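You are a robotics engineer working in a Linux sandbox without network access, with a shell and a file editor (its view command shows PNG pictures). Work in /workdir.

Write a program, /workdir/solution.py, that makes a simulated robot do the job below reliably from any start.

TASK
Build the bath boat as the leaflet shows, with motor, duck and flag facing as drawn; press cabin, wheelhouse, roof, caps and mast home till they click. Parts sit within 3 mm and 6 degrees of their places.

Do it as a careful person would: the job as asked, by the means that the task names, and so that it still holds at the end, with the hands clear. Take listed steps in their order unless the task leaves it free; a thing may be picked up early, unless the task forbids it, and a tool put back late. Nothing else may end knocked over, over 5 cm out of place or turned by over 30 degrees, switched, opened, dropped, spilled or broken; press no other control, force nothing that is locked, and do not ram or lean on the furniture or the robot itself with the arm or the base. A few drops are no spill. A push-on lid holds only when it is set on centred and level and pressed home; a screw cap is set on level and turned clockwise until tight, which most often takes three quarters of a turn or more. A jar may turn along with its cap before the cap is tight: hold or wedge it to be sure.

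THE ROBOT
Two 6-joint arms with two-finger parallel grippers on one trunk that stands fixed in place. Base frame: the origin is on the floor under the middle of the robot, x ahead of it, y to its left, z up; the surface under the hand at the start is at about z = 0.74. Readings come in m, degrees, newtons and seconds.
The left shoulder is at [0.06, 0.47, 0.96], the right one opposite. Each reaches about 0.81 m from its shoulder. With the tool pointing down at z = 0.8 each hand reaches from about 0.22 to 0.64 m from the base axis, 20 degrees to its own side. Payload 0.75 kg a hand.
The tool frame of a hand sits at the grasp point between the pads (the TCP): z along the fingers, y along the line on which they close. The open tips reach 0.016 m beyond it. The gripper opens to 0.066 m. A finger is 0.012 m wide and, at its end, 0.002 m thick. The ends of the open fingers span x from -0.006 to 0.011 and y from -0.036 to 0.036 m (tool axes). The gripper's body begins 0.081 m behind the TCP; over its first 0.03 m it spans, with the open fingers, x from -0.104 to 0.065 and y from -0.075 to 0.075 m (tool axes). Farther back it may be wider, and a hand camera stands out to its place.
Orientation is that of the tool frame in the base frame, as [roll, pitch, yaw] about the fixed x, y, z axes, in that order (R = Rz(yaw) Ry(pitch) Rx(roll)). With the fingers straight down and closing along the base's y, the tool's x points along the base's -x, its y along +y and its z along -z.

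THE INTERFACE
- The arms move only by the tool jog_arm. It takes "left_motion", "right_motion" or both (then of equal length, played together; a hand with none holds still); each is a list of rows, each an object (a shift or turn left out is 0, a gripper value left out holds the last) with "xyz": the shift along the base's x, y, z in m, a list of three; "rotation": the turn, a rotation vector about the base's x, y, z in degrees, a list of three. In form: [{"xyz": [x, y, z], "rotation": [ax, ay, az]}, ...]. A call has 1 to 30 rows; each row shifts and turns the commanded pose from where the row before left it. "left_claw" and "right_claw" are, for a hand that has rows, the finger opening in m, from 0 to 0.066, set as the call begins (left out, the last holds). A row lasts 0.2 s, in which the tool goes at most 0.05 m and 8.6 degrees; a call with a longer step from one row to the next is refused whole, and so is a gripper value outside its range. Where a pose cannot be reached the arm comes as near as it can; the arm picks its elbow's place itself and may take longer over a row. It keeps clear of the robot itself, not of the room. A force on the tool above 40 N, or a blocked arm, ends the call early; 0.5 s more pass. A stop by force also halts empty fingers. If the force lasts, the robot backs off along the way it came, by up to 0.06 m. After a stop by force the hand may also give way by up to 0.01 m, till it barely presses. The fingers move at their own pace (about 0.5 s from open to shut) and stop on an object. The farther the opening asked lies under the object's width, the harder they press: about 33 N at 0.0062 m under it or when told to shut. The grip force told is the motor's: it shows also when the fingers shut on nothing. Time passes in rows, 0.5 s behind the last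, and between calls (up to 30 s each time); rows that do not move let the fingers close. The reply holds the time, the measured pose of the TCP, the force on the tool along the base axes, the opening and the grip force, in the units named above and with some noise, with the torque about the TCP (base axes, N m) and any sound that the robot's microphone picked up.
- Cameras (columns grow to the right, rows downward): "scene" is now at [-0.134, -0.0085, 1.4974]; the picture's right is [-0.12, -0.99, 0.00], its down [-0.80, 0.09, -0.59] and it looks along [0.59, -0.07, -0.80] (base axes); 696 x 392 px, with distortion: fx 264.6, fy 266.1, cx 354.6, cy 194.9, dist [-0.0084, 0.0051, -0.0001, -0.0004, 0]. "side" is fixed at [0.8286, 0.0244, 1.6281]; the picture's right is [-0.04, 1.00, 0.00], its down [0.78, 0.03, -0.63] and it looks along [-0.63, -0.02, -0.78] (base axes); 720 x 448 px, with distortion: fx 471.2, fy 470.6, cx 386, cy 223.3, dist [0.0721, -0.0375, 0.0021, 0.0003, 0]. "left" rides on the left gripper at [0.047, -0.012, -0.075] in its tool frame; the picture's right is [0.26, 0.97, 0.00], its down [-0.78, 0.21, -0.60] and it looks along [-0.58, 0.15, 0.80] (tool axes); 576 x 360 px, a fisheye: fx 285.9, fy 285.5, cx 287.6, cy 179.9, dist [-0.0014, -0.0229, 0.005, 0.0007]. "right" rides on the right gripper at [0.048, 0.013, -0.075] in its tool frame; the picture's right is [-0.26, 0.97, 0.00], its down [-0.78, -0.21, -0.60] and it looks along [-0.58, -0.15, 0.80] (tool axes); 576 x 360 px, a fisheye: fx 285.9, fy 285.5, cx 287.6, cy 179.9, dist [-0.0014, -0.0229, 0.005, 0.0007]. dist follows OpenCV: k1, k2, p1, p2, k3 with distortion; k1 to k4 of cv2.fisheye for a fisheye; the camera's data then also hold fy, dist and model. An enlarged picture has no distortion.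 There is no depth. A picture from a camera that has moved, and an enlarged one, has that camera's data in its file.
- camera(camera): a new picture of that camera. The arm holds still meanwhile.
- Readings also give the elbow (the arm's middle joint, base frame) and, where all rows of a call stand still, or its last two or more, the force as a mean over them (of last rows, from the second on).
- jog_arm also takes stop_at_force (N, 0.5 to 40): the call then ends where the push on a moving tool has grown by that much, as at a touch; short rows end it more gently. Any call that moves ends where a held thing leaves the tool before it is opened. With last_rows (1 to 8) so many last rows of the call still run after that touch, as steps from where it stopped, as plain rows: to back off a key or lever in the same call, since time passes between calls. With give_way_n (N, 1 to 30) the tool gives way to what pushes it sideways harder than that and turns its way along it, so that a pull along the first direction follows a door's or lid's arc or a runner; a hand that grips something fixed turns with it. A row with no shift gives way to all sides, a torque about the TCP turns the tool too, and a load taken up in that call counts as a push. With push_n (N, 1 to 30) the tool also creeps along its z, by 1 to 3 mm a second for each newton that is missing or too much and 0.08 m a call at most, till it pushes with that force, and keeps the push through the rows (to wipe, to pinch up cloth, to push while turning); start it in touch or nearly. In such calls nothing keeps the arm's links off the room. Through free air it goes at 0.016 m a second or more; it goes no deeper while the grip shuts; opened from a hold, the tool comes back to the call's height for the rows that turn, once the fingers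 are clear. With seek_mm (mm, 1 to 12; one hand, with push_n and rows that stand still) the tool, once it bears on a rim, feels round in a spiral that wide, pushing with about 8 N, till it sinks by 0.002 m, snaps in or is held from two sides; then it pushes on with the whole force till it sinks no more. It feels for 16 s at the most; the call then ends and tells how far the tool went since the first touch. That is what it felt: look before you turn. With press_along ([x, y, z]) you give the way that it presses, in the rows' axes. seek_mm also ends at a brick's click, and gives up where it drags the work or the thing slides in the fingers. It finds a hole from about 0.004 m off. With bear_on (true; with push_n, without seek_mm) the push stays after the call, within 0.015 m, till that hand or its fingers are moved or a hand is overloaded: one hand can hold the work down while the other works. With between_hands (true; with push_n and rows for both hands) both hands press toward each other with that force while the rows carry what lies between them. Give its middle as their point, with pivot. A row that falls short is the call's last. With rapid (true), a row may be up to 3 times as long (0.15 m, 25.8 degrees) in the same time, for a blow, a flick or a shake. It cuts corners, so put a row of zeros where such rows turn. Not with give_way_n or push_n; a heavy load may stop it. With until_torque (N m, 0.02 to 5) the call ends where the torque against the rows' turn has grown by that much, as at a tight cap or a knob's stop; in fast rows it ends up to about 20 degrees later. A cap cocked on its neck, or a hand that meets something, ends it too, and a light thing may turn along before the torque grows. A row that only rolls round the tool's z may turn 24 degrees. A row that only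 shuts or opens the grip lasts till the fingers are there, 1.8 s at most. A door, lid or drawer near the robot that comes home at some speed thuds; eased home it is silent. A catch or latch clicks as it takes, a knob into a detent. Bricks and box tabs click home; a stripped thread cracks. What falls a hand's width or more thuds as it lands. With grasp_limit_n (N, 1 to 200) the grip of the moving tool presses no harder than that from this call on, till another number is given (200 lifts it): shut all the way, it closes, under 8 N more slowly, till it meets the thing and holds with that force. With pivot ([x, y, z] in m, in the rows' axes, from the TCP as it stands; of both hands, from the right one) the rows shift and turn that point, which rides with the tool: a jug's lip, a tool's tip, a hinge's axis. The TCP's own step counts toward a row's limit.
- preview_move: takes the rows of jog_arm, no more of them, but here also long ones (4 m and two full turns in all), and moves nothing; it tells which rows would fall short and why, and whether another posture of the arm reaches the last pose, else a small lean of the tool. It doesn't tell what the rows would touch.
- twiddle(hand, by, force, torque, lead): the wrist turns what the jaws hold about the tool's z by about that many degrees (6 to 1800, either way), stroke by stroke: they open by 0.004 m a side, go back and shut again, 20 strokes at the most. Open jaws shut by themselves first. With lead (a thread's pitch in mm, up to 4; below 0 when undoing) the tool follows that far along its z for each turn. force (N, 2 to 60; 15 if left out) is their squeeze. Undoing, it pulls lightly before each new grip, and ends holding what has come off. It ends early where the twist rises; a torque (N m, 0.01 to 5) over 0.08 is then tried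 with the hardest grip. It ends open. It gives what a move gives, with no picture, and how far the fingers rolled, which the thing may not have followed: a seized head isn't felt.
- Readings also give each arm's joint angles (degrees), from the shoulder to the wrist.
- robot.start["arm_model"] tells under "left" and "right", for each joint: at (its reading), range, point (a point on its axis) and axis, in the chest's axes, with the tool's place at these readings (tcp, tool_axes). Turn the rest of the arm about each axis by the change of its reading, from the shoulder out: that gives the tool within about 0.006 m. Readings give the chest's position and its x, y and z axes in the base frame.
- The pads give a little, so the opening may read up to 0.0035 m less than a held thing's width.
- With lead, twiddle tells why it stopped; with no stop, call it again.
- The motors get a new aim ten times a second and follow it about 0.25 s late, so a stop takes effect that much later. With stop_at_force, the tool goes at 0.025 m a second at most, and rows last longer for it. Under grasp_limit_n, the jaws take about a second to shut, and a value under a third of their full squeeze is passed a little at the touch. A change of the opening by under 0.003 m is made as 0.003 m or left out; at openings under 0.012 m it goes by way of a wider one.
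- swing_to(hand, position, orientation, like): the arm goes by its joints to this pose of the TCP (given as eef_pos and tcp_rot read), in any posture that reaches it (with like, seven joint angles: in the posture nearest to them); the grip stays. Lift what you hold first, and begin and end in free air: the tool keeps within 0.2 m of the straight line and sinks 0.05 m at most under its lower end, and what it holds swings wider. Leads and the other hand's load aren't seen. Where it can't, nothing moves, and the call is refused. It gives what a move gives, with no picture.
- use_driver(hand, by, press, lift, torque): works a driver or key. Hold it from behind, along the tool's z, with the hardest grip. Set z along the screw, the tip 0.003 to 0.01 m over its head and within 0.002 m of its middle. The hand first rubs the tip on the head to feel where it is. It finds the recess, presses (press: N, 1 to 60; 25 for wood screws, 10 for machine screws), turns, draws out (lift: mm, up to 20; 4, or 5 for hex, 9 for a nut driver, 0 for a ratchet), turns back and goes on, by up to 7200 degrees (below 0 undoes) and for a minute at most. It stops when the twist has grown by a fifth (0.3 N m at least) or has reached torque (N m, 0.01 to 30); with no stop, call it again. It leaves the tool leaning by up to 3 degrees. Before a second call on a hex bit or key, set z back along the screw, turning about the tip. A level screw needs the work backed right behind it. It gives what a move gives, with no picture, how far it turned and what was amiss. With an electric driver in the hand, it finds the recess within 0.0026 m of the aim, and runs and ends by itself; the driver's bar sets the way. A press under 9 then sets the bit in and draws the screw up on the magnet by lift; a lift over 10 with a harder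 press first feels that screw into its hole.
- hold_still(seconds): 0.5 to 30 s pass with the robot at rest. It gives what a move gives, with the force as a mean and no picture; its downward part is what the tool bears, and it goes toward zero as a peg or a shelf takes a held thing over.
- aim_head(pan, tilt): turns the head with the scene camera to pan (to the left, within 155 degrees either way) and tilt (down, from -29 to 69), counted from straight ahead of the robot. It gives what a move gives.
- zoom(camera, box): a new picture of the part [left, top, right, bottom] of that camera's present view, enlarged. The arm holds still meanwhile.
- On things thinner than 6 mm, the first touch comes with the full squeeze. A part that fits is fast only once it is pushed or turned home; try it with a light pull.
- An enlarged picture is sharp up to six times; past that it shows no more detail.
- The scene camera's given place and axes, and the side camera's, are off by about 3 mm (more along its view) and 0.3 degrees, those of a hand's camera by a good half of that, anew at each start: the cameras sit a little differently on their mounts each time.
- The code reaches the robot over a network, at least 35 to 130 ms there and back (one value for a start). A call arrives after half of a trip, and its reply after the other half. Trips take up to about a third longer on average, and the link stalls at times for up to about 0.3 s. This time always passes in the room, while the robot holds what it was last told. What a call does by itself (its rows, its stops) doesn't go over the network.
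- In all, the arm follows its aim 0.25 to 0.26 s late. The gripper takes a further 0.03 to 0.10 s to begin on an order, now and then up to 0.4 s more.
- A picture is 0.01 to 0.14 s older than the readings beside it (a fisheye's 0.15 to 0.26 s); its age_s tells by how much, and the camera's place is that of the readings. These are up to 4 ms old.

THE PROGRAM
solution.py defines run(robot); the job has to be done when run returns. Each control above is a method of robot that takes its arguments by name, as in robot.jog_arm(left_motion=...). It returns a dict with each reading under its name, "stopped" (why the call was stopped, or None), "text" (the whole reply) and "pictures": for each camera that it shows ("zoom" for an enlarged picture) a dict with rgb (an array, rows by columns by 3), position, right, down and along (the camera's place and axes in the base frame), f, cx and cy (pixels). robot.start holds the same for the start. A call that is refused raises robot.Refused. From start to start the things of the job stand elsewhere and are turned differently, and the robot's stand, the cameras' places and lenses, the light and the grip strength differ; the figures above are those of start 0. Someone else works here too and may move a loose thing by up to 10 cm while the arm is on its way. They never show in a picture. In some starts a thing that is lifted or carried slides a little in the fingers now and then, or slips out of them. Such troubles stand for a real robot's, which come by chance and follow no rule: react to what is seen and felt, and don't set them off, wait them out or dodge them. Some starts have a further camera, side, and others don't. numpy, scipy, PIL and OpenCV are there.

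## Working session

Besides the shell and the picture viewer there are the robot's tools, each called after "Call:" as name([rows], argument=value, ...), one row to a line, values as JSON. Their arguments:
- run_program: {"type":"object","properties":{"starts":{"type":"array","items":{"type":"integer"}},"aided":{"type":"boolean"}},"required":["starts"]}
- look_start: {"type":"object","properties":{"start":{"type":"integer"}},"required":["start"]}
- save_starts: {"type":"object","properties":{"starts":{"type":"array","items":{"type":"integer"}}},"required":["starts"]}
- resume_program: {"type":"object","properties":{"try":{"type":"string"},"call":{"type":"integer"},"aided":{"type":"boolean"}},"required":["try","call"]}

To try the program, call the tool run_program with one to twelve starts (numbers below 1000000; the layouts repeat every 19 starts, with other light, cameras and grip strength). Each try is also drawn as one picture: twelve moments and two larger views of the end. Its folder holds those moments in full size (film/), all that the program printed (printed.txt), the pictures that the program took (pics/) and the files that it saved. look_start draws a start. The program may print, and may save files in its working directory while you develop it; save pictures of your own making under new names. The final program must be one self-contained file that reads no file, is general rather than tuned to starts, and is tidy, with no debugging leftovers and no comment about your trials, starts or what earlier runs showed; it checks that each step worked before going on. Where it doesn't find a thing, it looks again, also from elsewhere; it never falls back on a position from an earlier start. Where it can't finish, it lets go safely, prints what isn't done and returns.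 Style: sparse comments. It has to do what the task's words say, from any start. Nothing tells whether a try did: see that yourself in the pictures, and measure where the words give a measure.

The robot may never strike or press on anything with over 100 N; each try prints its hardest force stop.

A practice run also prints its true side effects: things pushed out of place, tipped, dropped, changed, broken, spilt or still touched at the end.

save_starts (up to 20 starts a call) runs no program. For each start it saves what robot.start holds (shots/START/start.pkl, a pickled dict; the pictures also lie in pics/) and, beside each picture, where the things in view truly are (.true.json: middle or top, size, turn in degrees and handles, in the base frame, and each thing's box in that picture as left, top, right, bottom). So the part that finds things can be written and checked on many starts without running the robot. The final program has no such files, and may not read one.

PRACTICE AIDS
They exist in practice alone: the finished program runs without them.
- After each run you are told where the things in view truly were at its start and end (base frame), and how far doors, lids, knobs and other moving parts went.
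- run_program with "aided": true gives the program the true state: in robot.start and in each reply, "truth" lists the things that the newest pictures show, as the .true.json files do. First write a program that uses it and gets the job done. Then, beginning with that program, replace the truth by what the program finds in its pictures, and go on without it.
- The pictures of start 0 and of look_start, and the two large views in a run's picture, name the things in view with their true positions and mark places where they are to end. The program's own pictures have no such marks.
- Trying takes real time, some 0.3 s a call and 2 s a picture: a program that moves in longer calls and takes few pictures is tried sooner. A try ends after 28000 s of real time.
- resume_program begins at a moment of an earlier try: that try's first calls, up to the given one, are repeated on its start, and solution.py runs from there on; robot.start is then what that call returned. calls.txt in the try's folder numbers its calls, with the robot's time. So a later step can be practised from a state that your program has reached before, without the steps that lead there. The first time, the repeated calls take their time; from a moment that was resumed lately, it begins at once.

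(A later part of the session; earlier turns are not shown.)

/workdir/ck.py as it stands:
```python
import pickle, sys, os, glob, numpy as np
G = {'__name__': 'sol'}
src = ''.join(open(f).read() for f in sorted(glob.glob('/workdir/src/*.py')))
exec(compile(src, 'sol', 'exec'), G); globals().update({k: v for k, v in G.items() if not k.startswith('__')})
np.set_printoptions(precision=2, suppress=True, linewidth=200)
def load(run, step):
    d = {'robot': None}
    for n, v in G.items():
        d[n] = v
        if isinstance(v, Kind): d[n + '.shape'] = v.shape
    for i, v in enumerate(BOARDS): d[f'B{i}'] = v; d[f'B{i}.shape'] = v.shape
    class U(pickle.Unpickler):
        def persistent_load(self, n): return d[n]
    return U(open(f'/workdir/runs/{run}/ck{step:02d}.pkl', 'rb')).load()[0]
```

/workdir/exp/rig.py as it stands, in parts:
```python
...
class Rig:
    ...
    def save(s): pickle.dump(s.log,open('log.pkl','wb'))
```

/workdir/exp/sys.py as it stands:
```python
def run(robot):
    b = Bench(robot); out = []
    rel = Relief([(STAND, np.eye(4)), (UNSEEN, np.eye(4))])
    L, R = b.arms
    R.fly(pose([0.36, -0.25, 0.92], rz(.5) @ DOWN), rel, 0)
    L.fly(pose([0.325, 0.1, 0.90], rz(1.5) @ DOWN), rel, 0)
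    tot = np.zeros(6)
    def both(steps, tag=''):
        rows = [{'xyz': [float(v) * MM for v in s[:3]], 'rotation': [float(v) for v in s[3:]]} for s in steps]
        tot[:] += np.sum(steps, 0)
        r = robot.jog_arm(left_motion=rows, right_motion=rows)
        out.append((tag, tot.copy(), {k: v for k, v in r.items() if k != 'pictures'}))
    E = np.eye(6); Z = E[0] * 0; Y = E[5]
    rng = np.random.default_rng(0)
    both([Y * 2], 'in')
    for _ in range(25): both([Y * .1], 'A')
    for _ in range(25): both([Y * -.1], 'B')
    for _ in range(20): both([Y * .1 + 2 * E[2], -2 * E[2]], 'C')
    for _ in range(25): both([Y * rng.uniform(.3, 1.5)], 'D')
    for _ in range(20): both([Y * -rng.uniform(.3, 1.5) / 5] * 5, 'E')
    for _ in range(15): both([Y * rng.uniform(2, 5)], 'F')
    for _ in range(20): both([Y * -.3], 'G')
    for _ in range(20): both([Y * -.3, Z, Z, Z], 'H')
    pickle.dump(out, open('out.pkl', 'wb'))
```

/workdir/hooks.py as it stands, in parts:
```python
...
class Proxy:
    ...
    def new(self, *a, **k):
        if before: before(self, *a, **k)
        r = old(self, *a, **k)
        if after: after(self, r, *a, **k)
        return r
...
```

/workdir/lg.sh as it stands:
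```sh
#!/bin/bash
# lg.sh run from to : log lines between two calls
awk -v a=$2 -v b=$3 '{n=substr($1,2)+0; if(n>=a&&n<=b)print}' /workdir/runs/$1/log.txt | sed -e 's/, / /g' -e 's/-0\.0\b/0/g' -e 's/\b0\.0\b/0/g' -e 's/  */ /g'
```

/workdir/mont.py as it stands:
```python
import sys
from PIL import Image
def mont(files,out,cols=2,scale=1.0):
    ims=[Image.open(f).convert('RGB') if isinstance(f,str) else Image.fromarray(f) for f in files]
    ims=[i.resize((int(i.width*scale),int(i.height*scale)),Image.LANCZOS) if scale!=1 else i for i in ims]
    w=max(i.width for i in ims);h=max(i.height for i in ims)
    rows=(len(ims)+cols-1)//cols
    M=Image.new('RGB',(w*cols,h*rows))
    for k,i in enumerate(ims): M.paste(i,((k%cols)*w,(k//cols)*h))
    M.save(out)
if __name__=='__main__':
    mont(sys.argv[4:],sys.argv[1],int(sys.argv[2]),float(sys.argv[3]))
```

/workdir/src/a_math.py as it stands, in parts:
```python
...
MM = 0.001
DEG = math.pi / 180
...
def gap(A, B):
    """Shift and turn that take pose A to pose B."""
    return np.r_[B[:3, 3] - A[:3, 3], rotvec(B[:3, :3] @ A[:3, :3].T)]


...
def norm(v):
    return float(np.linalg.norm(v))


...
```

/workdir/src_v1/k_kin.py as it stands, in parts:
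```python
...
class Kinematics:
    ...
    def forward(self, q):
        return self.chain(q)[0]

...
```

```bash
cd /workdir && ./lg.sh 019_start26 78 101 | grep -v "TEXT None" | cut -c1-170 | uniq | head -50; ls runs/019_start26/over*; grep -i motor runs/019_start26/printed.txt | head; ls runs/019_start26 | grep -v look
```

```text
[78] l go p[0.3012 0.0026 0.7734] off [0.9 -0.3 0.9] [-0.2 0 0] F [1 -1 2] w19.2 T q -+00--
[78] miss [-1.0 0.5 -0.9] [-0.3 -0.2 -0.1] h 0.9
[78] RELEASE at 0.9
[79] l grip 31.4 -> 31.1 F [1 -3 0] 0.1
[80] l go p[0.3002 0.0037 0.7783] off [-0.9 1.7 -1.2] [0.4 0.1 -0.1] F [-6 14 1] w31.1 q -+-0++
[80] miss [0.9 -1.7 2.8] [-1.2 -0.2 0] 
[81] l go p[0.2998 0.0024 0.7983] off [-1.4 0.8 -4.7] [0.7 0.4 0.2] F [-1 2 -6] w31.1 q 0-0-++
[81] miss [1.5 -0.9 4.8] [-1.0 -0.2 0] 
[82] l grip 66.0 -> 66.0 F [5 -11 -5] 0.1
[82] LOOK 15 l ['hull']
[83] fit hull ok e0.56 p2.1 n300 m0 [0 0 0] [-0.1 0 0]
[83] = hull at [0.302 -0.001 0.7629] yaw -59.9 tilt 0.1 sd [0.3 0.3 0.4] [0.2 0.2 0.2] true [0.298 0.004 0.763] -60.0 0
[83] STEP 0 motor call 83
[83] PLAN motor left final False cost 8.7 lean 0->0 w32 goal [0.448 0.154 0.752] t 0
[83] PICK motor
[84] l go p[0.3013 -0.0018 0.8195] off [0 -2.0 0] [0.1 -0.1 -0.2] F [-1 2 -6] w66.0 q [-66 46 66 10 73 -99]
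[85] l go p[0.2645 0.1519 0.8266] off [1.7 -1.8 6.9] [-1.5 1.3 0.6] F [5 -9 -3] w66.0 q [-56 18 114 -2 49 51]
[86] l go p[0.2628 0.1525 0.8066] off [0.2 -1.2 2.0] [-0.5 0.3 0] F [2 -1 4] w66.0 q [-57 21 115 0 46 49]
[86] LOOK 16 l ['motor']
[87] fit hull ok e0.55 p1.8 n300 m1 [-0.6 0.4 0.4] [-0.1 -0.1 0.1]
[87] fit motor BAD e0.00 p-4.0 n300 m0 [0.1 -0.1 0] [0 0 0]
[87] fit motor BAD e0.01 p-4.0 n300 m16 [8.8 13.1 -0.1] [-3.5 2.4 2.7]
[87] find_again motor False
[87] LOSE motor
[87] TROUBLE the motor is not where it was
[88] l go p[0.263 0.1535 0.9063] off [1.4 -0.3 0] [0.5 -0.1 0.4] F [0 1 -7] w66.0 q [-57 9 109 1 64 48]
[89] l go p[0.2506 0.4652 1.0856] off [0.6 5.1 5.5] [0.7 -1.9 1.0] F [6 -1 4] w66.0 q [-2 -33 116 2 97 -2]
[99] search motor True [0.217 0.112 0.756] tilt 90
[99] NOPLAN motor
[99] TROUBLE no way to take the motor to its place
[99] NOPLAN motor
[99] TROUBLE no way to take the motor to its place
[99] NOPLAN motor
[99] TROUBLE no way to take the motor to its place
[99] NOPLAN motor
[99] TROUBLE no way to take the motor to its place
[99] NOPLAN motor
[99] TROUBLE no way to take the motor to its place
[99] NOPLAN motor
[99] TROUBLE no way to take the motor to its place
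[99] NOPLAN motor
[99] TROUBLE no way to take the motor to its place
[99] NOPLAN motor
[99] TROUBLE no way to take the motor to its place
[99] NOPLAN motor
[99] TROUBLE no way to take the motor to its place
[99] TROUBLE the motor is not in place (no way to take the motor to its place)
[99] STEP 1 ballast call 99
[99] PLAN ballast left final True cost 0.8 lean 1->0 w22 goal [0.311 -0.016 0.754] t 0
[99] SITS ballast False [-160.5 217.6 -5.8] [0.7 0.2 0]
runs/019_start26/over0014.jpg
runs/019_start26/over0099.jpg
runs/019_start26/over0505.jpg
runs/019_start26/over0557.jpg
runs/019_start26/over0608.jpg
runs/019_start26/over0659.jpg
runs/019_start26/over0710.jpg
runs/019_start26/over0794.jpg
FAILED the motor is not in place (no way to take the motor to its place)
calls.txt
ck00.pkl
ck01.pkl
ck02.pkl
ck03.pkl
ck04.pkl
ck05.pkl
ck06.pkl
ck07.pkl
ck08.pkl
ck09.pkl
ck10.pkl
ck11.pkl
ck12.pkl
ck13.pkl
film
film.png
log.txt
over0014.jpg
over0099.jpg
over0505.jpg
over0557.jpg
over0608.jpg
over0659.jpg
over0710.jpg
over0794.jpg
pics
printed.txt
sends.pkl
solution.py
```

```bash
cd /workdir && python - <<'E'
from PIL import Image
ims=[Image.open(f'runs/019_start26/over{n:04d}.jpg') for n in(14,99,505)]
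print(ims[0].size)
W=1100
out=Image.new('RGB',(W,sum(int(i.height*W/i.width) for i in ims)))
y=0
for i in ims:
    i=i.resize((W,int(i.height*W/i.width)));out.paste(i,(0,y));y+=i.height
out.save('/tmp/o.png')
E
```

```text
(2425, 738)
```

View /tmp/o.png

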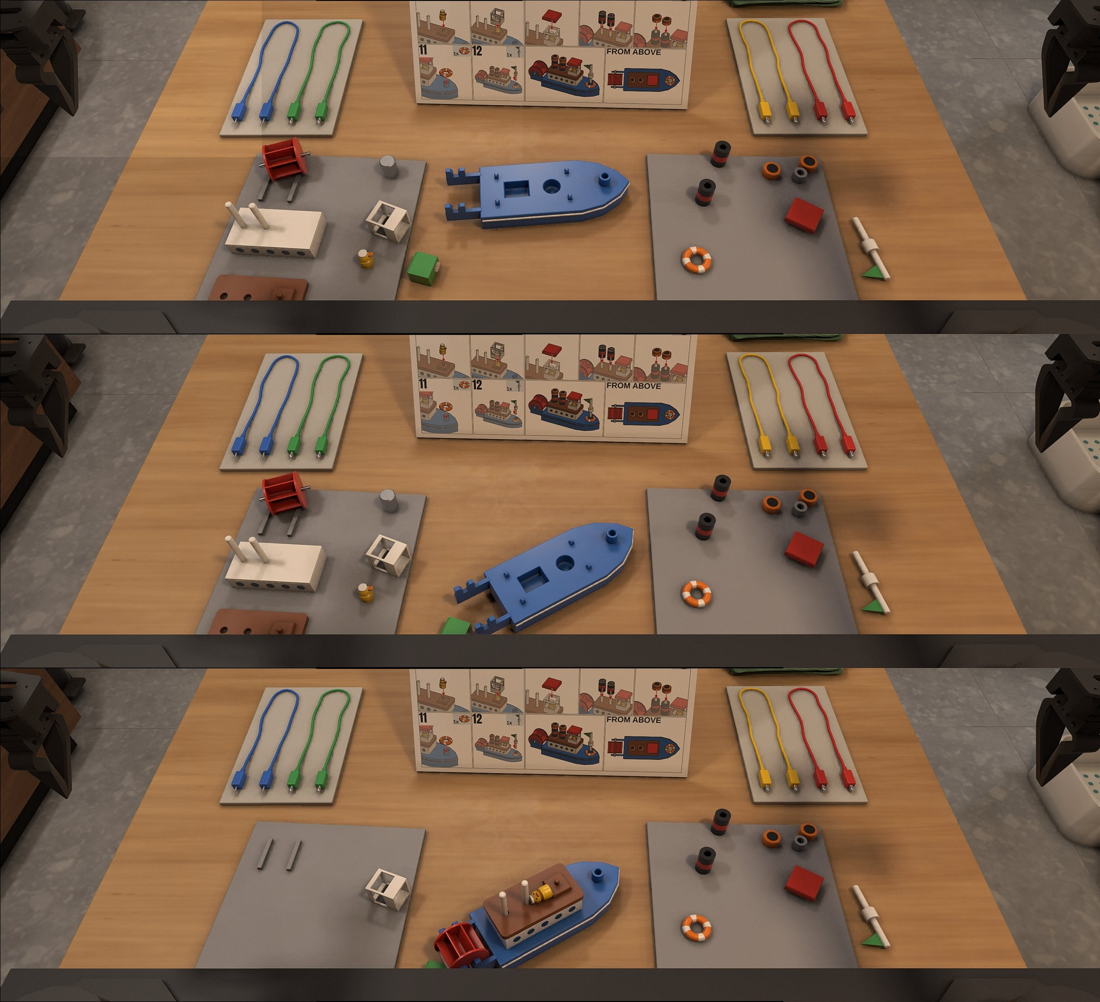

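```bash
cd /workdir && cat > t.py <<'E'
import pickle,glob,re,numpy as np
for run in sorted(glob.glob('runs/019_*')):
    prev={};out=[]
    for f in sorted(glob.glob(run+'/look*.pkl')):
        d=pickle.load(open(f,'rb'))
        held=d['things'][d['held']][0] if d['held'] is not None else None
        names=[u['name'] for u in d['truth'] or []]
        for u in d['truth'] or []:
            if u['name'] in('boat funnel','funnel cap'): continue
            c=np.array(u['centre'])
            if u['name'] in prev and np.linalg.norm(c-prev[u['name']][0])>0.012 and c[2]<0.785 and prev[u['name']][0][2]<0.785 and abs(c[2]-prev[u['name']][0][2])<0.01:
                out.append(f"{prev[u['name']][1]}-{d['call']} {u['name'].split()[-1]} {np.round((c-prev[u['name']][0])*1000).astype(int).tolist()}")
            prev[u['name']]=(c,d['call'])
    print(run[-2:],' | '.join(out)[:400])
E
python t.py; grep -h -A14 "LOSE" runs/019_start2[1347]/log.txt | grep -E "LOSE|search" | cut -c1-100 | head -30
```

```text
19 
20 1086-1179 plug [0, -42, 0]
21 99-111 wheel [-15, -1, 0] | 341-348 wheelhouse [13, 63, 0]
22 57-62 hull [-69, -17, 0] | 123-135 wheel [-9, -11, 0] | 919-1319 plug [1, 42, 0]
23 1436-1449 ring [-70, -22, 0]
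24 1237-1248 ring [45, 80, 0]
25 84-88 motor [-6, -62, 0]
26 83-87 motor [-45, -45, 0] | 22-141 plug [0, 42, 0] | 145-427 plug [0, -42, 0] | 1200-1240 plug [0, -42, 0]
27 85-90 motor [41, -55, 0]
28 95-263 plug [0, 42, 0] | 267-638 plug [0, -42, 0]
29 101-113 wheel [-2, 14, 0]
30 
[348] LOSE wheelhouse
[367]   search wheelhouse True [0.353, 0.198, 0.765] tilt 90
[593] LOSE duck
[612]   search duck False [0.292, -0.05, 0.823] tilt 0
[616]   search duck False [0.292, -0.05, 0.823] tilt 0
[1202] LOSE cap
[1449] LOSE life ring
[1468]   search life ring True [0.305, -0.454, 0.753] tilt 0
[1468]   search duck False [0.292, -0.051, 0.824] tilt 0
[252] LOSE hull
[722] LOSE duck
[741]   search duck False [0.333, -0.006, 0.824] tilt 0
[1354] LOSE hull
[1374]   search hull True [0.325, 0.033, 0.763] tilt 0
[1374]   search duck False [0.334, -0.006, 0.824] tilt 0
[1377] LOSE hull
[1502] LOSE life ring
[90] LOSE motor
[102]   search motor True [0.4, 0.152, 0.752] tilt 90
[156] LOSE funnel
[442] LOSE duck
[455]   search duck False [0.372, -0.013, 0.824] tilt 0
[459]   search duck False [0.372, -0.013, 0.824] tilt 0
```

```bash
cd /workdir && ./lg.sh 019_start24 1247 1290 | grep -v "TEXT None" | cut -c1-150
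```

```text
[1247] r go p[0.3244 0.0489 0.8979] off [-3.1 0 -15.6] [-2.9 -1.7 -1.3] F [-9 -20 -3] w20.4 q [64 58 27 -3 95 156]
[1247] LOOK 184 r ['funnel' 'hull' 'cabin']
[1248] fit hull ok e0.66 p1.7 n261 m1 [-0.5 -0.3 -0.9] [-0.1 0.3 -0.1]
[1248] fit deck ok e0.75 p1.9 n227 m1 [0.2 0.4 1.0] [0 0.1 0]
[1248] fit cabin ok e0.50 p1.0 n300 m0 [0.2 -0.1 0.2] [-0.1 0 0]
[1248] fit funnel ok e0.39 p0.4 n300 m0 [-0.2 -0.3 -0.1] [0.7 0 0]
[1248] = cabin at [0.3248 0.0383 0.8104] yaw -90.9 tilt 0.2 sd [0.3 0.3 0.5] [0.2 0.2 0.2] true [0.326 0.037 0.81] -90.0 0
[1248] = hull at [0.3246 0.0295 0.7628] yaw -90.8 tilt 0.1 sd [0.3 0.3 0.4] [0.1 0.1 0.2] true [0.326 0.03 0.763] -90.0 0
[1248] = funnel at [0.3241 0.0518 0.8825] yaw -107.3 tilt 2.7 sd [0.2 0.3 0.6] [0.5 0.5 0.2] true [0.325 0.051 0.882] 59.0 3
[1248] in hand [0.6 -0.1 -0.8] [0 0.3 -0.1] offset [-0.4 2.8 59.7] tilt 2.7
[1249] r go p[0.3244 0.0486 0.8947] off [-2.6 0.8 -9.5] [-0.9 -0.2 -0.4] F [-6 -10 -3] w20.4 q -+-++-
[1249] miss [2.4 -0.3 9.9] [1.4 0 0.4] h 56.1
[1250] r go p[0.3265 0.0482 0.9031] off [0.1 1.7 6.6] [0.5 -0.3 -0.4] F [-6 -11 -1] w20.4 q -+-+0-
[1250] miss [-0.1 -1.5 -5.6] [0.8 -0.4 0.4] h 64.6
[1250] LOOK 185 r ['funnel' 'hull' 'cabin']
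[1251] fit hull ok e0.63 p1.7 n275 m1 [0.1 0.3 0] [0 0.1 0]
[1251] fit deck ok e0.75 p1.9 n226 m2 [0.2 0.6 0.7] [0 0.1 0]
[1251] fit cabin ok e0.50 p1.0 n282 m1 [0.1 0.2 0.2] [-0.1 0.1 0]
[1251] fit funnel ok e0.39 p0.5 n300 m0 [-0.1 -0.1 -0.2] [0.4 0 0]
[1251] = cabin at [0.3248 0.0384 0.8104] yaw -90.9 tilt 0.1 sd [0.2 0.2 0.4] [0.2 0.2 0.2] true [0.326 0.037 0.81] -90.0 0
[1251] = hull at [0.3246 0.0296 0.7628] yaw -90.8 tilt 0.1 sd [0.2 0.3 0.4] [0.1 0.1 0.1] true [0.326 0.03 0.763] -90.0 0
[1251] = funnel at [0.3258 0.0517 0.8873] yaw -106.4 tilt 0.5 sd [0.2 0.3 0.5] [0.5 0.5 0.2] true [0.327 0.051 0.887] 60.0 1
[1251] in hand [0.7 -0.2 -0.7] [0.1 0.6 -0.1] offset [0.5 3.1 64.5] tilt 0.6
[1252] r go p[0.3266 0.0443 0.8896] off [0.8 -1.4 -3.2] [-0.5 -0.1 0.3] F [-5 -11 0] w20.4 q -+--+-
[1252] miss [-0.4 2.4 3.1] [2.0 -0.7 -0.3] h 50.9
[1253] r go p[0.3251 0.0442 0.8843] off [-0.3 -0.7 -4.6] [-0.6 0.3 -0.1] F [4 8 3] w20.4 q -+0+0+
[1253] miss [1.1 2.1 4.5] [2.5 -1.3 0.1] h 45.5
[1253] LOOK 186 r ['funnel' 'hull' 'cabin']
[1254] fit hull ok e0.62 p1.6 n240 m1 [0 0 -0.4] [0 0.1 -0.1]
[1254] fit deck ok e0.73 p1.9 n249 m0 [0.1 0.1 0.3] [-0.1 0 0]
[1254] fit cabin ok e0.49 p0.9 n300 m0 [0.1 0 0] [0 0 0]
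[1254] fit funnel ok e0.37 p0.4 n300 m0 [0 -0.2 -0.3] [-0.1 -0.1 0]
[1254] = cabin at [0.3248 0.0384 0.8104] yaw -91.0 tilt 0.1 sd [0.2 0.2 0.3] [0.1 0.2 0.2] true [0.326 0.037 0.81] -90.0 0
[1254] = hull at [0.3246 0.0296 0.7628] yaw -90.8 tilt 0.1 sd [0.2 0.2 0.3] [0.1 0.1 0.1] true [0.326 0.03 0.763] -90.0 0
[1254] = funnel at [0.3239 0.047 0.8683] yaw -106.1 tilt 2.8 sd [0.2 0.3 0.5] [0.5 0.5 0.2] true [0.325 0.047 0.868] 60.0 4
[1254] in hand [0.6 -0.2 -0.6] [0 0.5 -0.1] offset [-1.6 -2.3 45.5] tilt 2.9
[1254] ENGAGE entry 45.0
[1255] r go p[0.3249 0.0447 0.8824] off [-0.2 0.5 -3.4] [-0.1 0.2 0] F [7 14 4] w20.4 q -+--+-
[1255] miss [1.1 1.2 4.0] [2.5 -1.3 0.1] h 43.5
[1256] r go p[0.3243 0.0417 0.8827] off [-0.8 -2.6 -2.6] [-0.3 -0.1 0] F [11 22 1] w20.4 q --0-0-
[1256] miss [0.8 2.7 2.6] [0.3 0.1 0] h 43.9
[1257] r go p[0.3246 0.0439 0.8848] off [-0.3 0 -0.2] [0 0.2 -0.1] F [11 22 1] w20.4 q 0-++--
[1257] miss [0.5 0.1 0.4] [-0.4 0.1 0] h 46.1
[1258] r go p[0.3247 0.0429 0.8863] off [-0.3 -1.0 1.3] [-0.1 0.1 0] F [-2 -3 -5] w20.4 q 0-+---
[1258] miss [0.4 1.2 -1.1] [-0.3 0.1 0] h 47.6
[1259] r go p[0.3259 0.0441 0.8819] off [0.8 0.4 2.4] [0.1 -0.3 -0.1] F [8 17 0] w20.4 T q 0-++--
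[1259] miss [-1.0 -0.2 -2.7] [-0.7 0.5 0.1] h 43.2
[1260] r go p[0.3256 0.0443 0.8821] off [0.7 0.8 3.3] [0.1 -0.2 0] F [7 15 1] w20.4 T q 0-++--
[1260] miss [-0.7 -0.4 -3.4] [-0.7 0.4 0.1] h 43.4
[1261] shake 0.0015 [2.0 3.0 -1.0] h 46.1 ([-0.1 -2.0 46.1] [-0.4 0.3 0.1]) 
[1262] r go p[0.3254 0.0431 0.8828] off [0.7 -0.1 4.0] [0.1 -0.2 -0.1] F [9 18 6] w20.4 T q 00++--
[1262] miss [-0.5 0.6 -4.1] [-0.9 0.5 0.2] h 44.1
[1263] shake 0.003 [5.0 9.0 1.0] h 44.4 ([0.4 -2.7 44.4] [-0.5 0.5 0.2]) 
[1264] r go p[0.3279 0.0479 0.9017] off [1.7 1.9 6.1] [0.5 -0.6 -0.1] F [-10 -20 -3] w20.4 q 0+-++-
[1264] miss [-2.1 -2.2 -6.0] [-0.6 0.4 0.2] h 63.0
[1265] r go p[0.3252 0.045 0.8915] off [-0.6 -0.3 1.7] [0.2 0.1 0.2] F [2 5 4] w20.4 q 0+-++-
[1265] miss [0.7 0.3 -1.8] [0.6 -0.6 -0.2] h 52.8
[1265] LOOK 187 r ['funnel' 'hull' 'cabin']
[1266] fit hull ok e0.64 p1.8 n259 m1 [-0.1 -0.5 -0.2] [0.1 0.1 -0.1]
[1266] fit deck ok e0.74 p1.9 n238 m1 [0.1 0.1 0.6] [0 0 0.1]
[1266] fit cabin ok e0.50 p1.0 n289 m0 [0.1 -0.2 0] [0 0 0]
[1266] fit funnel ok e0.42 p0.5 n300 m0 [0 0 -0.1] [0.2 -0.1 0]
[1266] = cabin at [0.3246 0.0362 0.8104] yaw -91.3 tilt 0.1 sd [0.3 0.3 0.4] [0.1 0.2 0.2] true [0.326 0.035 0.81] -91.0 0
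[1266] = hull at [0.3243 0.0274 0.7628] yaw -91.1 tilt 0.1 sd [0.3 0.3 0.4] [0.1 0.1 0.2] true [0.326 0.028 0.763] -91.0 0
[1266] = funnel at [0.3241 0.0486 0.8758] yaw -105.9 tilt 0.5 sd [0.2 0.3 0.5] [0.5 0.5 0.2] true [0.326 0.048 0.876] 60.0 2
[1266] in hand [0.7 -0.1 -0.5] [-0.2 0.7 -0.1] offset [-0.9 2.3 53.0] tilt 0.6
[1267] r go p[0.3234 0.0419 0.8834] off [-1.8 -0.9 -3.0] [-0.4 0.5 0] F [6 12 9] w20.4 q 0+--++
[1267] miss [2.2 1.3 2.9] [1.5 -1.0 -0.1] h 44.6
[1268] r go p[0.324 0.0415 0.8834] off [-1.0 -1.1 -2.0] [-0.4 0.2 -0.1] F [3 7 7] w20.4 q -+--++
[1268] miss [1.3 1.8 2.0] [1.7 -0.7 0.1] h 44.5
[1269] r go p[0.3247 0.0417 0.8848] off [-0.2 -0.9 -0.7] [-0.4 0.2 -0.1] F [-10 -20 -2] w20.4 q 0+----
[1269] miss [0.6 1.6 0.6] [1.8 -0.6 0.1] h 45.9
[1270] r go p[0.3252 0.0429 0.8805] off [0.2 0.1 -4.3] [-0.1 0.1 0.2] F [-7 -12 -2] w20.4 q 0+-+--
[1270] miss [0.1 0.3 4.9] [1.6 -0.6 -0.3] h 41.6
[1271] r go p[0.3253 0.0432 0.8793] off [0.3 0.4 -0.1] [0.2 -0.1 -0.1] F [3 7 3] w20.4 T q 0+-+0+
[1271] miss [0 -0.1 0.1] [1.5 -0.6 0] h 40.4
[1271] ENGAGED aside [0. 0. 0.]
[1272] r go p[0.3237 0.0401 0.8646] off [-1.6 -3.2 -2.5] [-0.9 0.4 0] F [8 15 12] w20.4 T q 0+++-+
[1272] miss [1.9 3.5 2.8] [2.4 -1.0 0] h 25.7
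[1273] r go p[0.3253 0.0434 0.8641] off [0 0.2 11.8] [0.7 -0.4 -0.1] F [5 11 18] w20.4 T q 0+0+-0
[1273] miss [-0.3 -0.8 -11.6] [0.6 0 0.1] h 25.2
[1274] shake 0.002 [-2.0 -3.0 12.0] h 25.2 ([0.4 1.1 25.2] [0.4 0.1 0.1]) 
[1275] r go p[0.3267 0.0453 0.864] off [1.5 2.2 12.0] [1.1 -0.8 -0.2] F [6 12 16] w20.4 T q 0+-+0-
[1275] miss [-2.1 -3.1 -12.0] [-0.1 0.6 0.1] h 25.2
[1276] shake 0.002 [6.0 12.0 15.0] h 25.5 ([3.3 5.1 25.5] [-0.6 0.9 0]) 
[1277] r go p[0.3276 0.0463 0.8642] off [2.2 3.4 11.9] [1.7 -1.0 0] F [0 1 9] w20.4 T q -+-++-
[1277] miss [-3.0 -4.5 -11.9] [-0.8 0.6 0] h 25.4
[1277] DRAG [3.0 4.5 25.4]
[1277] LOOK 188 r ['funnel' 'hull' 'cabin']
[1278] fit hull ok e0.63 p1.7 n227 m1 [0 0 -0.2] [0.1 0.1 0]
[1278] fit deck ok e0.70 p2.0 n287 m1 [0.2 0.4 0.7] [-0.1 0 0]
[1278] fit cabin ok e0.49 p1.2 n293 m0 [0.1 -0.1 -0.1] [0 -0.1 -0.1]
[1278] fit funnel BAD e0.28 p0.7 n300 m1 [-0.2 -0.2 0.2] [-1.1 1.0 0]
[1278] fit funnel BAD e0.27 p0.6 n300 m0 [-0.2 -0.2 0.2] [-1.1 1.1 0]
[1278] find_again funnel False
[1278] = cabin at [0.3269 0.0401 0.8104] yaw -90.8 tilt 0.2 sd [0.3 0.3 0.3] [0.1 0.1 0.2] true [0.328 0.039 0.81] -90.0 0
[1278] = hull at [0.3266 0.0313 0.7628] yaw -90.7 tilt 0.1 sd [0.3 0.3 0.3] [0.1 0.1 0.2] true [0.328 0.031 0.763] -90.0 0
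[1278] in hand [0.7 -0.1 -0.5] [-0.2 0.7 0] offset [0.1 0.1 25.7] tilt 1.0
[1279] press 8 [-7.9 -15.0 4.8] h 25.4 ([0.7 0.5 25.4] [-0.7 0.6 0.4]) w20.4 
[1280] press 12 [5.7 11.4 16.7] h 25.3 ([0.6 0.3 25.3] [-0.6 0.4 0.5]) w20.4 
[1281] press 16 [6.3 12.8 17.3] h 25.3 ([0.5 0.4 25.3] [-0.6 0.3 0.5]) w20.4 
[1282] press 20 [4.9 9.9 20.6] h 25.2 ([0.6 0.2 25.2] [-0.6 0.3 0.5]) w20.4 
[1283] press 24 [-5.0 -9.6 17.4] h 23.6 ([0.3 -0.3 23.6] [-0.5 0.3 0.5]) w20.4 
[1284] press 3 [-8.9 -18.4 2.3] h 23.7 ([0.2 -0.4 23.7] [0 0.1 0.5]) w20.4 
[1284] DRAG [0.2 -0.4 23.7]
[1285] r go p[0.3277 0.0462 0.8689] off [0.4 0.5 0.6] [0.2 0 0] F [-10 -19 -2] w20.4 q 0+-++-
[1285] miss [-0.4 -0.5 -0.4] [-0.1 0 0] h 30.1
[1286] r go p[0.3271 0.0452 0.8809] off [-0.2 -0.6 -2.3] [-0.1 0 0] F [-9 -18 -3] w20.4 q 0+-++-
[1286] miss [0.2 0.6 2.7] [0.2 -0.1 0] h 42.1
[1287] r go p[0.3272 0.0454 0.9004] off [-0.1 -0.3 1.6] [-0.1 0 0] F [-9 -17 -3] w20.4 q 0+-++-
[1287] miss [0.1 0.3 -1.6] [0 0 0] h 61.6
[1287] TROUBLE the funnel does not go in
[1288] r grip 0 -> 20.4 F [-8 -15 -3] 31.2
[1288] PLAN funnel right final False cost 4.9 lean 1->1 w22 goal [0.41 -0.28 0.748] hold t 2292.2
[1288] SETDOWN funnel
[1289] r go p[0.3252 0.0403 0.9153] off [0.3 -0.7 -5.3] [-0.8 0.2 0.1] F [9 16 0] w20.4 q [63 55 30 -1 96 154]
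[1290] r go p[0.4113 -0.2763 0.9268] off [-6.2 -2.2 6.4] [3.2 -0.2 -0.8] F [10 6 0] w20.4 q [28 11 102 3 63 -19]
```

```bash
cd /workdir && python - <<'E'
from mont import mont
mont(['runs/019_start24/look187.jpg','runs/019_start24/look188.jpg'],'/tmp/m.png',2,0.7)
E
ls runs/019_start24/film; ./lg.sh 019_start24 1330 1355 | grep -v "TEXT None" | grep -v "fit \| = " | cut -c1-150
```

```text
00_0s.png
01_75s.png
02_163s.png
03_402s.png
04_686s.png
05_943s.png
06_1269s.png
07_1735s.png
08_2247s.png
09_2610s.png
10_2894s.png
11_3212s.png
[1330] r go p[0.3282 0.052 0.8822] off [0.2 0.2 -0.1] [0.1 -0.1 0.1] F [-2 -3 1] w20.9 q -+0---
[1330] miss [-0.3 -0.1 0.8] [1.1 -1.0 -0.2] h 45.7
[1331] r go p[0.3281 0.0519 0.882] off [0 0.1 -0.2] [0.1 0 0.1] F [-2 -3 0] w20.9 q -+0-++
[1331] miss [-0.1 0 1.0] [1.1 -1.1 -0.2] h 45.5
[1332] r go p[0.3281 0.0517 0.8817] off [0.1 -0.1 -0.3] [-0.1 0 -0.4] F [4 7 2] w20.9 q -+00+0
[1332] miss [-0.1 0.2 1.3] [1.2 -1.0 0.3] h 45.2
[1333] r go p[0.327 0.052 0.8774] off [-0.9 0.1 1.0] [0 0.1 0.2] F [2 4 3] w20.9 T q -++0-0
[1333] miss [0.9 -0.1 -0.4] [1.0 -1.1 -0.3] h 40.9
[1333] ENGAGED aside [0. 0. 0.]
[1334] r go p[0.327 0.0506 0.863] off [-0.9 -1.2 -2.4] [-0.5 0.2 0.1] F [5 8 3] w20.9 T q -++--+
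[1334] miss [0.8 1.2 2.4] [1.0 -0.8 -0.1] h 26.5
[1335] r go p[0.3285 0.0541 0.8625] off [0.9 2.7 11.5] [1.1 0 0.3] F [5 8 14] w20.9 T q 0++--+
[1335] miss [-1.0 -3.4 -11.4] [-1.0 -0.2 -0.3] h 25.8
[1336] shake 0.002 [2.0 3.0 11.0] h 25.9 ([-0.3 1.6 25.9] [-1.0 -0.7 -0.1]) 
[1337] r go p[0.3275 0.0537 0.8621] off [0.1 2.5 11.7] [1.3 -0.2 0.2] F [5 7 16] w20.9 T q +++--+
[1337] miss [-0.3 -3.2 -11.5] [-1.3 0.2 -0.2] h 25.4
[1338] shake 0.002 [6.0 10.0 15.0] h 25.7 ([0.3 4.2 25.7] [-1.8 0.2 0]) 
[1339] r go p[0.3269 0.0538 0.8622] off [-0.6 2.8 12.0] [1.4 -0.3 0.1] F [-2 -5 7] w20.9 T q 0+--++
[1339] miss [0.4 -3.4 -11.8] [-1.7 0.2 -0.1] h 25.5
[1339] DRAG [-0.4 3.4 25.5]
[1339] LOOK 197 r ['funnel' 'hull' 'cabin']
[1340] in hand [2.3 0.1 -1.2] [-0.9 2.6 0.7] offset [-1.9 1.5 26.5] tilt 1.7
[1341] press 8 [4.2 7.4 12.3] h 26.1 ([-1.2 0.7 26.1] [1.2 -1.3 -0.1]) w20.9 
[1342] press 12 [4.0 7.5 12.2] h 26.1 ([-1.2 0.7 26.1] [1.2 -1.3 -0.1]) w20.9 
[1343] press 16 [-2.8 -5.2 11.0] h 26.0 ([-1.3 0.6 26.0] [1.3 -1.3 -0.1]) w20.9 
[1344] press 20 [-1.8 -4.7 17.7] h 25.7 ([-1.3 0.2 25.7] [1.4 -1.3 -0.2]) w20.9 
[1345] press 24 [2.2 3.7 21.9] h 22.1 ([-1.3 -1.1 22.1] [1.6 -1.4 -0.3]) w21.0 
[1346] press 3 [-0.6 0.4 6.7] h 22.0 ([-1.4 -1.2 22.0] [1.7 -1.4 -0.2]) w20.9 
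[1346] DRAG [-1.4 -1.2 22.0]
[1347] r go p[0.3266 0.0518 0.8624] off [-0.2 -0.2 -1.0] [0 0 0.1] F [-7 -12 -2] w20.9 q -+--++
[1347] miss [0.2 0.1 1.7] [0.3 -0.2 -0.1] h 26.4
[1348] r go p[0.3263 0.0523 0.8778] off [-0.5 0.2 -0.3] [0.2 0 0.4] F [-7 -13 -2] w20.9 q -+--++
[1348] miss [0.4 -0.3 2.3] [0.8 -0.6 -0.5] h 41.8
[1349] r go p[0.3282 0.0539 0.8962] off [1.4 2.0 0.1] [-0.1 -0.1 0] F [4 7 -4] w20.9 q --+-++
[1349] miss [-1.4 -1.9 -0.1] [0 0.1 0] h 60.1
[1349] TROUBLE the funnel does not go in
[1350] r grip 0 -> 20.9 F [4 6 -4] 30.6
[1350] PLAN funnel right final False cost 4.7 lean 11->13 w22 goal [0.41 -0.28 0.748] hold t 2409.6
[1350] SETDOWN funnel
[1351] r go p[0.3283 0.0557 0.9189] off [-0.1 1.6 2.2] [0.4 -0.1 0] F [0 -1 -6] w20.9 q [61 45 48 5 76 -30]
[1352] r go p[0.4142 -0.2756 0.9229] off [-0.3 -1.4 6.2] [-0.2 0.5 0.3] F [10 5 0] w20.9 q [23 10 105 13 59 -74]
[1353] r go p[0.4116 -0.2759 0.8144] off [-2.9 -1.7 5.1] [0.1 -0.2 0.4] F [2 1 4] w20.9 q [23 21 113 17 40 -81]
[1353] LOOK 198 r ['funnel']
[1354] find_again hull False
[1354] LOSE hull
[1354] find_again funnel True
[1354] in hand [0 0.1 -5.2] [-0.9 0.6 0.7] offset [1.3 3.3 39.9] tilt 2.3
[1354] TROUBLE the funnel has slid in the fingers
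[1355] r grip 0 -> 20.9 F [1 1 4] 30.9
```

View /tmp/m.png

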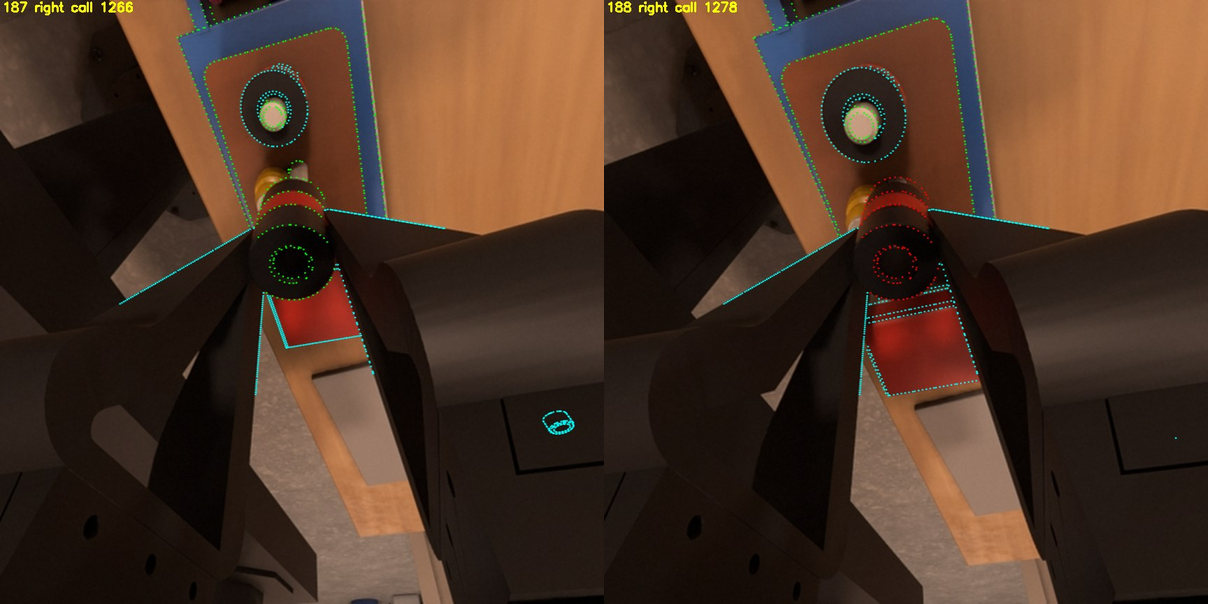

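```bash
cd /workdir && export OMP_NUM_THREADS=1 OPENBLAS_NUM_THREADS=1 && cat > t.py <<'E'
from ck import *
b=load('019_start19',0);kin={a.name:a.kin for a in b.arms}
rows=[]
for f in glob.glob('runs/019_*/sends.pkl'):
    S=pickle.load(open(f,'rb'))
    for s in S:
        if s['want'] is None or s['want'][1] or s['want'][2]>0.01: continue
        k=kin[s['arm']];e=gap(k.forward(s['want'][0]),k.forward(s['q']));m=gap(k.forward(s['pre'][1]),k.forward(s['want'][0]))
        rows.append(((s['q'][2]-k.crook)/DEG,norm(e[:2])/MM,abs(e[2])/MM,norm(e[3:])/DEG,norm(m[:3])/MM,s['q'][4]/DEG,norm((k.forward(s['q'])[:3,3]-k.shoulder)[:2])))
R=np.array(rows);print(kin['left'].crook/DEG,kin['left'].upper,kin['left'].fore,kin['left'].hand)
for a,c in((0,25),(25,30),(30,35),(35,40),(40,50),(50,60),(60,80),(80,100),(100,140)):
    r=R[(R[:,0]>=a)&(R[:,0]<c)]
    if len(r):print(a,c,len(r),'reach',r[:,6].mean().round(3),'xy',np.percentile(r[:,1],[50,90]),'z',np.percentile(r[:,2],[50,90,99]),'rot',np.percentile(r[:,3],[50,90]))
E
python t.py
```

```text
11.215678053948015 0.30585136913213257 0.300056961259025 0.19981025999682797
0 25 49 reach 0.59 xy [0.89 2.7 ] z [2.02 5.59 9.45] rot [0.3  0.66]
25 30 93 reach 0.579 xy [1.05 2.71] z [1.65 5.27 9.44] rot [0.33 0.72]
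30 35 145 reach 0.57 xy [1.06 2.22] z [1.29 5.56 8.9 ] rot [0.33 0.7 ]
35 40 408 reach 0.565 xy [1.06 2.54] z [ 1.63  4.88 11.22] rot [0.34 0.72]
40 50 1090 reach 0.551 xy [1.01 2.34] z [1.36 4.64 8.24] rot [0.32 0.72]
50 60 875 reach 0.521 xy [1.11 2.6 ] z [1.26 4.08 8.54] rot [0.32 0.73]
60 80 1494 reach 0.487 xy [0.99 2.32] z [1.03 3.56 7.1 ] rot [0.32 0.69]
80 100 1663 reach 0.444 xy [0.98 2.19] z [0.77 2.79 6.22] rot [0.33 0.65]
100 140 668 reach 0.33 xy [1.   2.03] z [0.58 1.68 3.76] rot [0.32 0.6 ]
```

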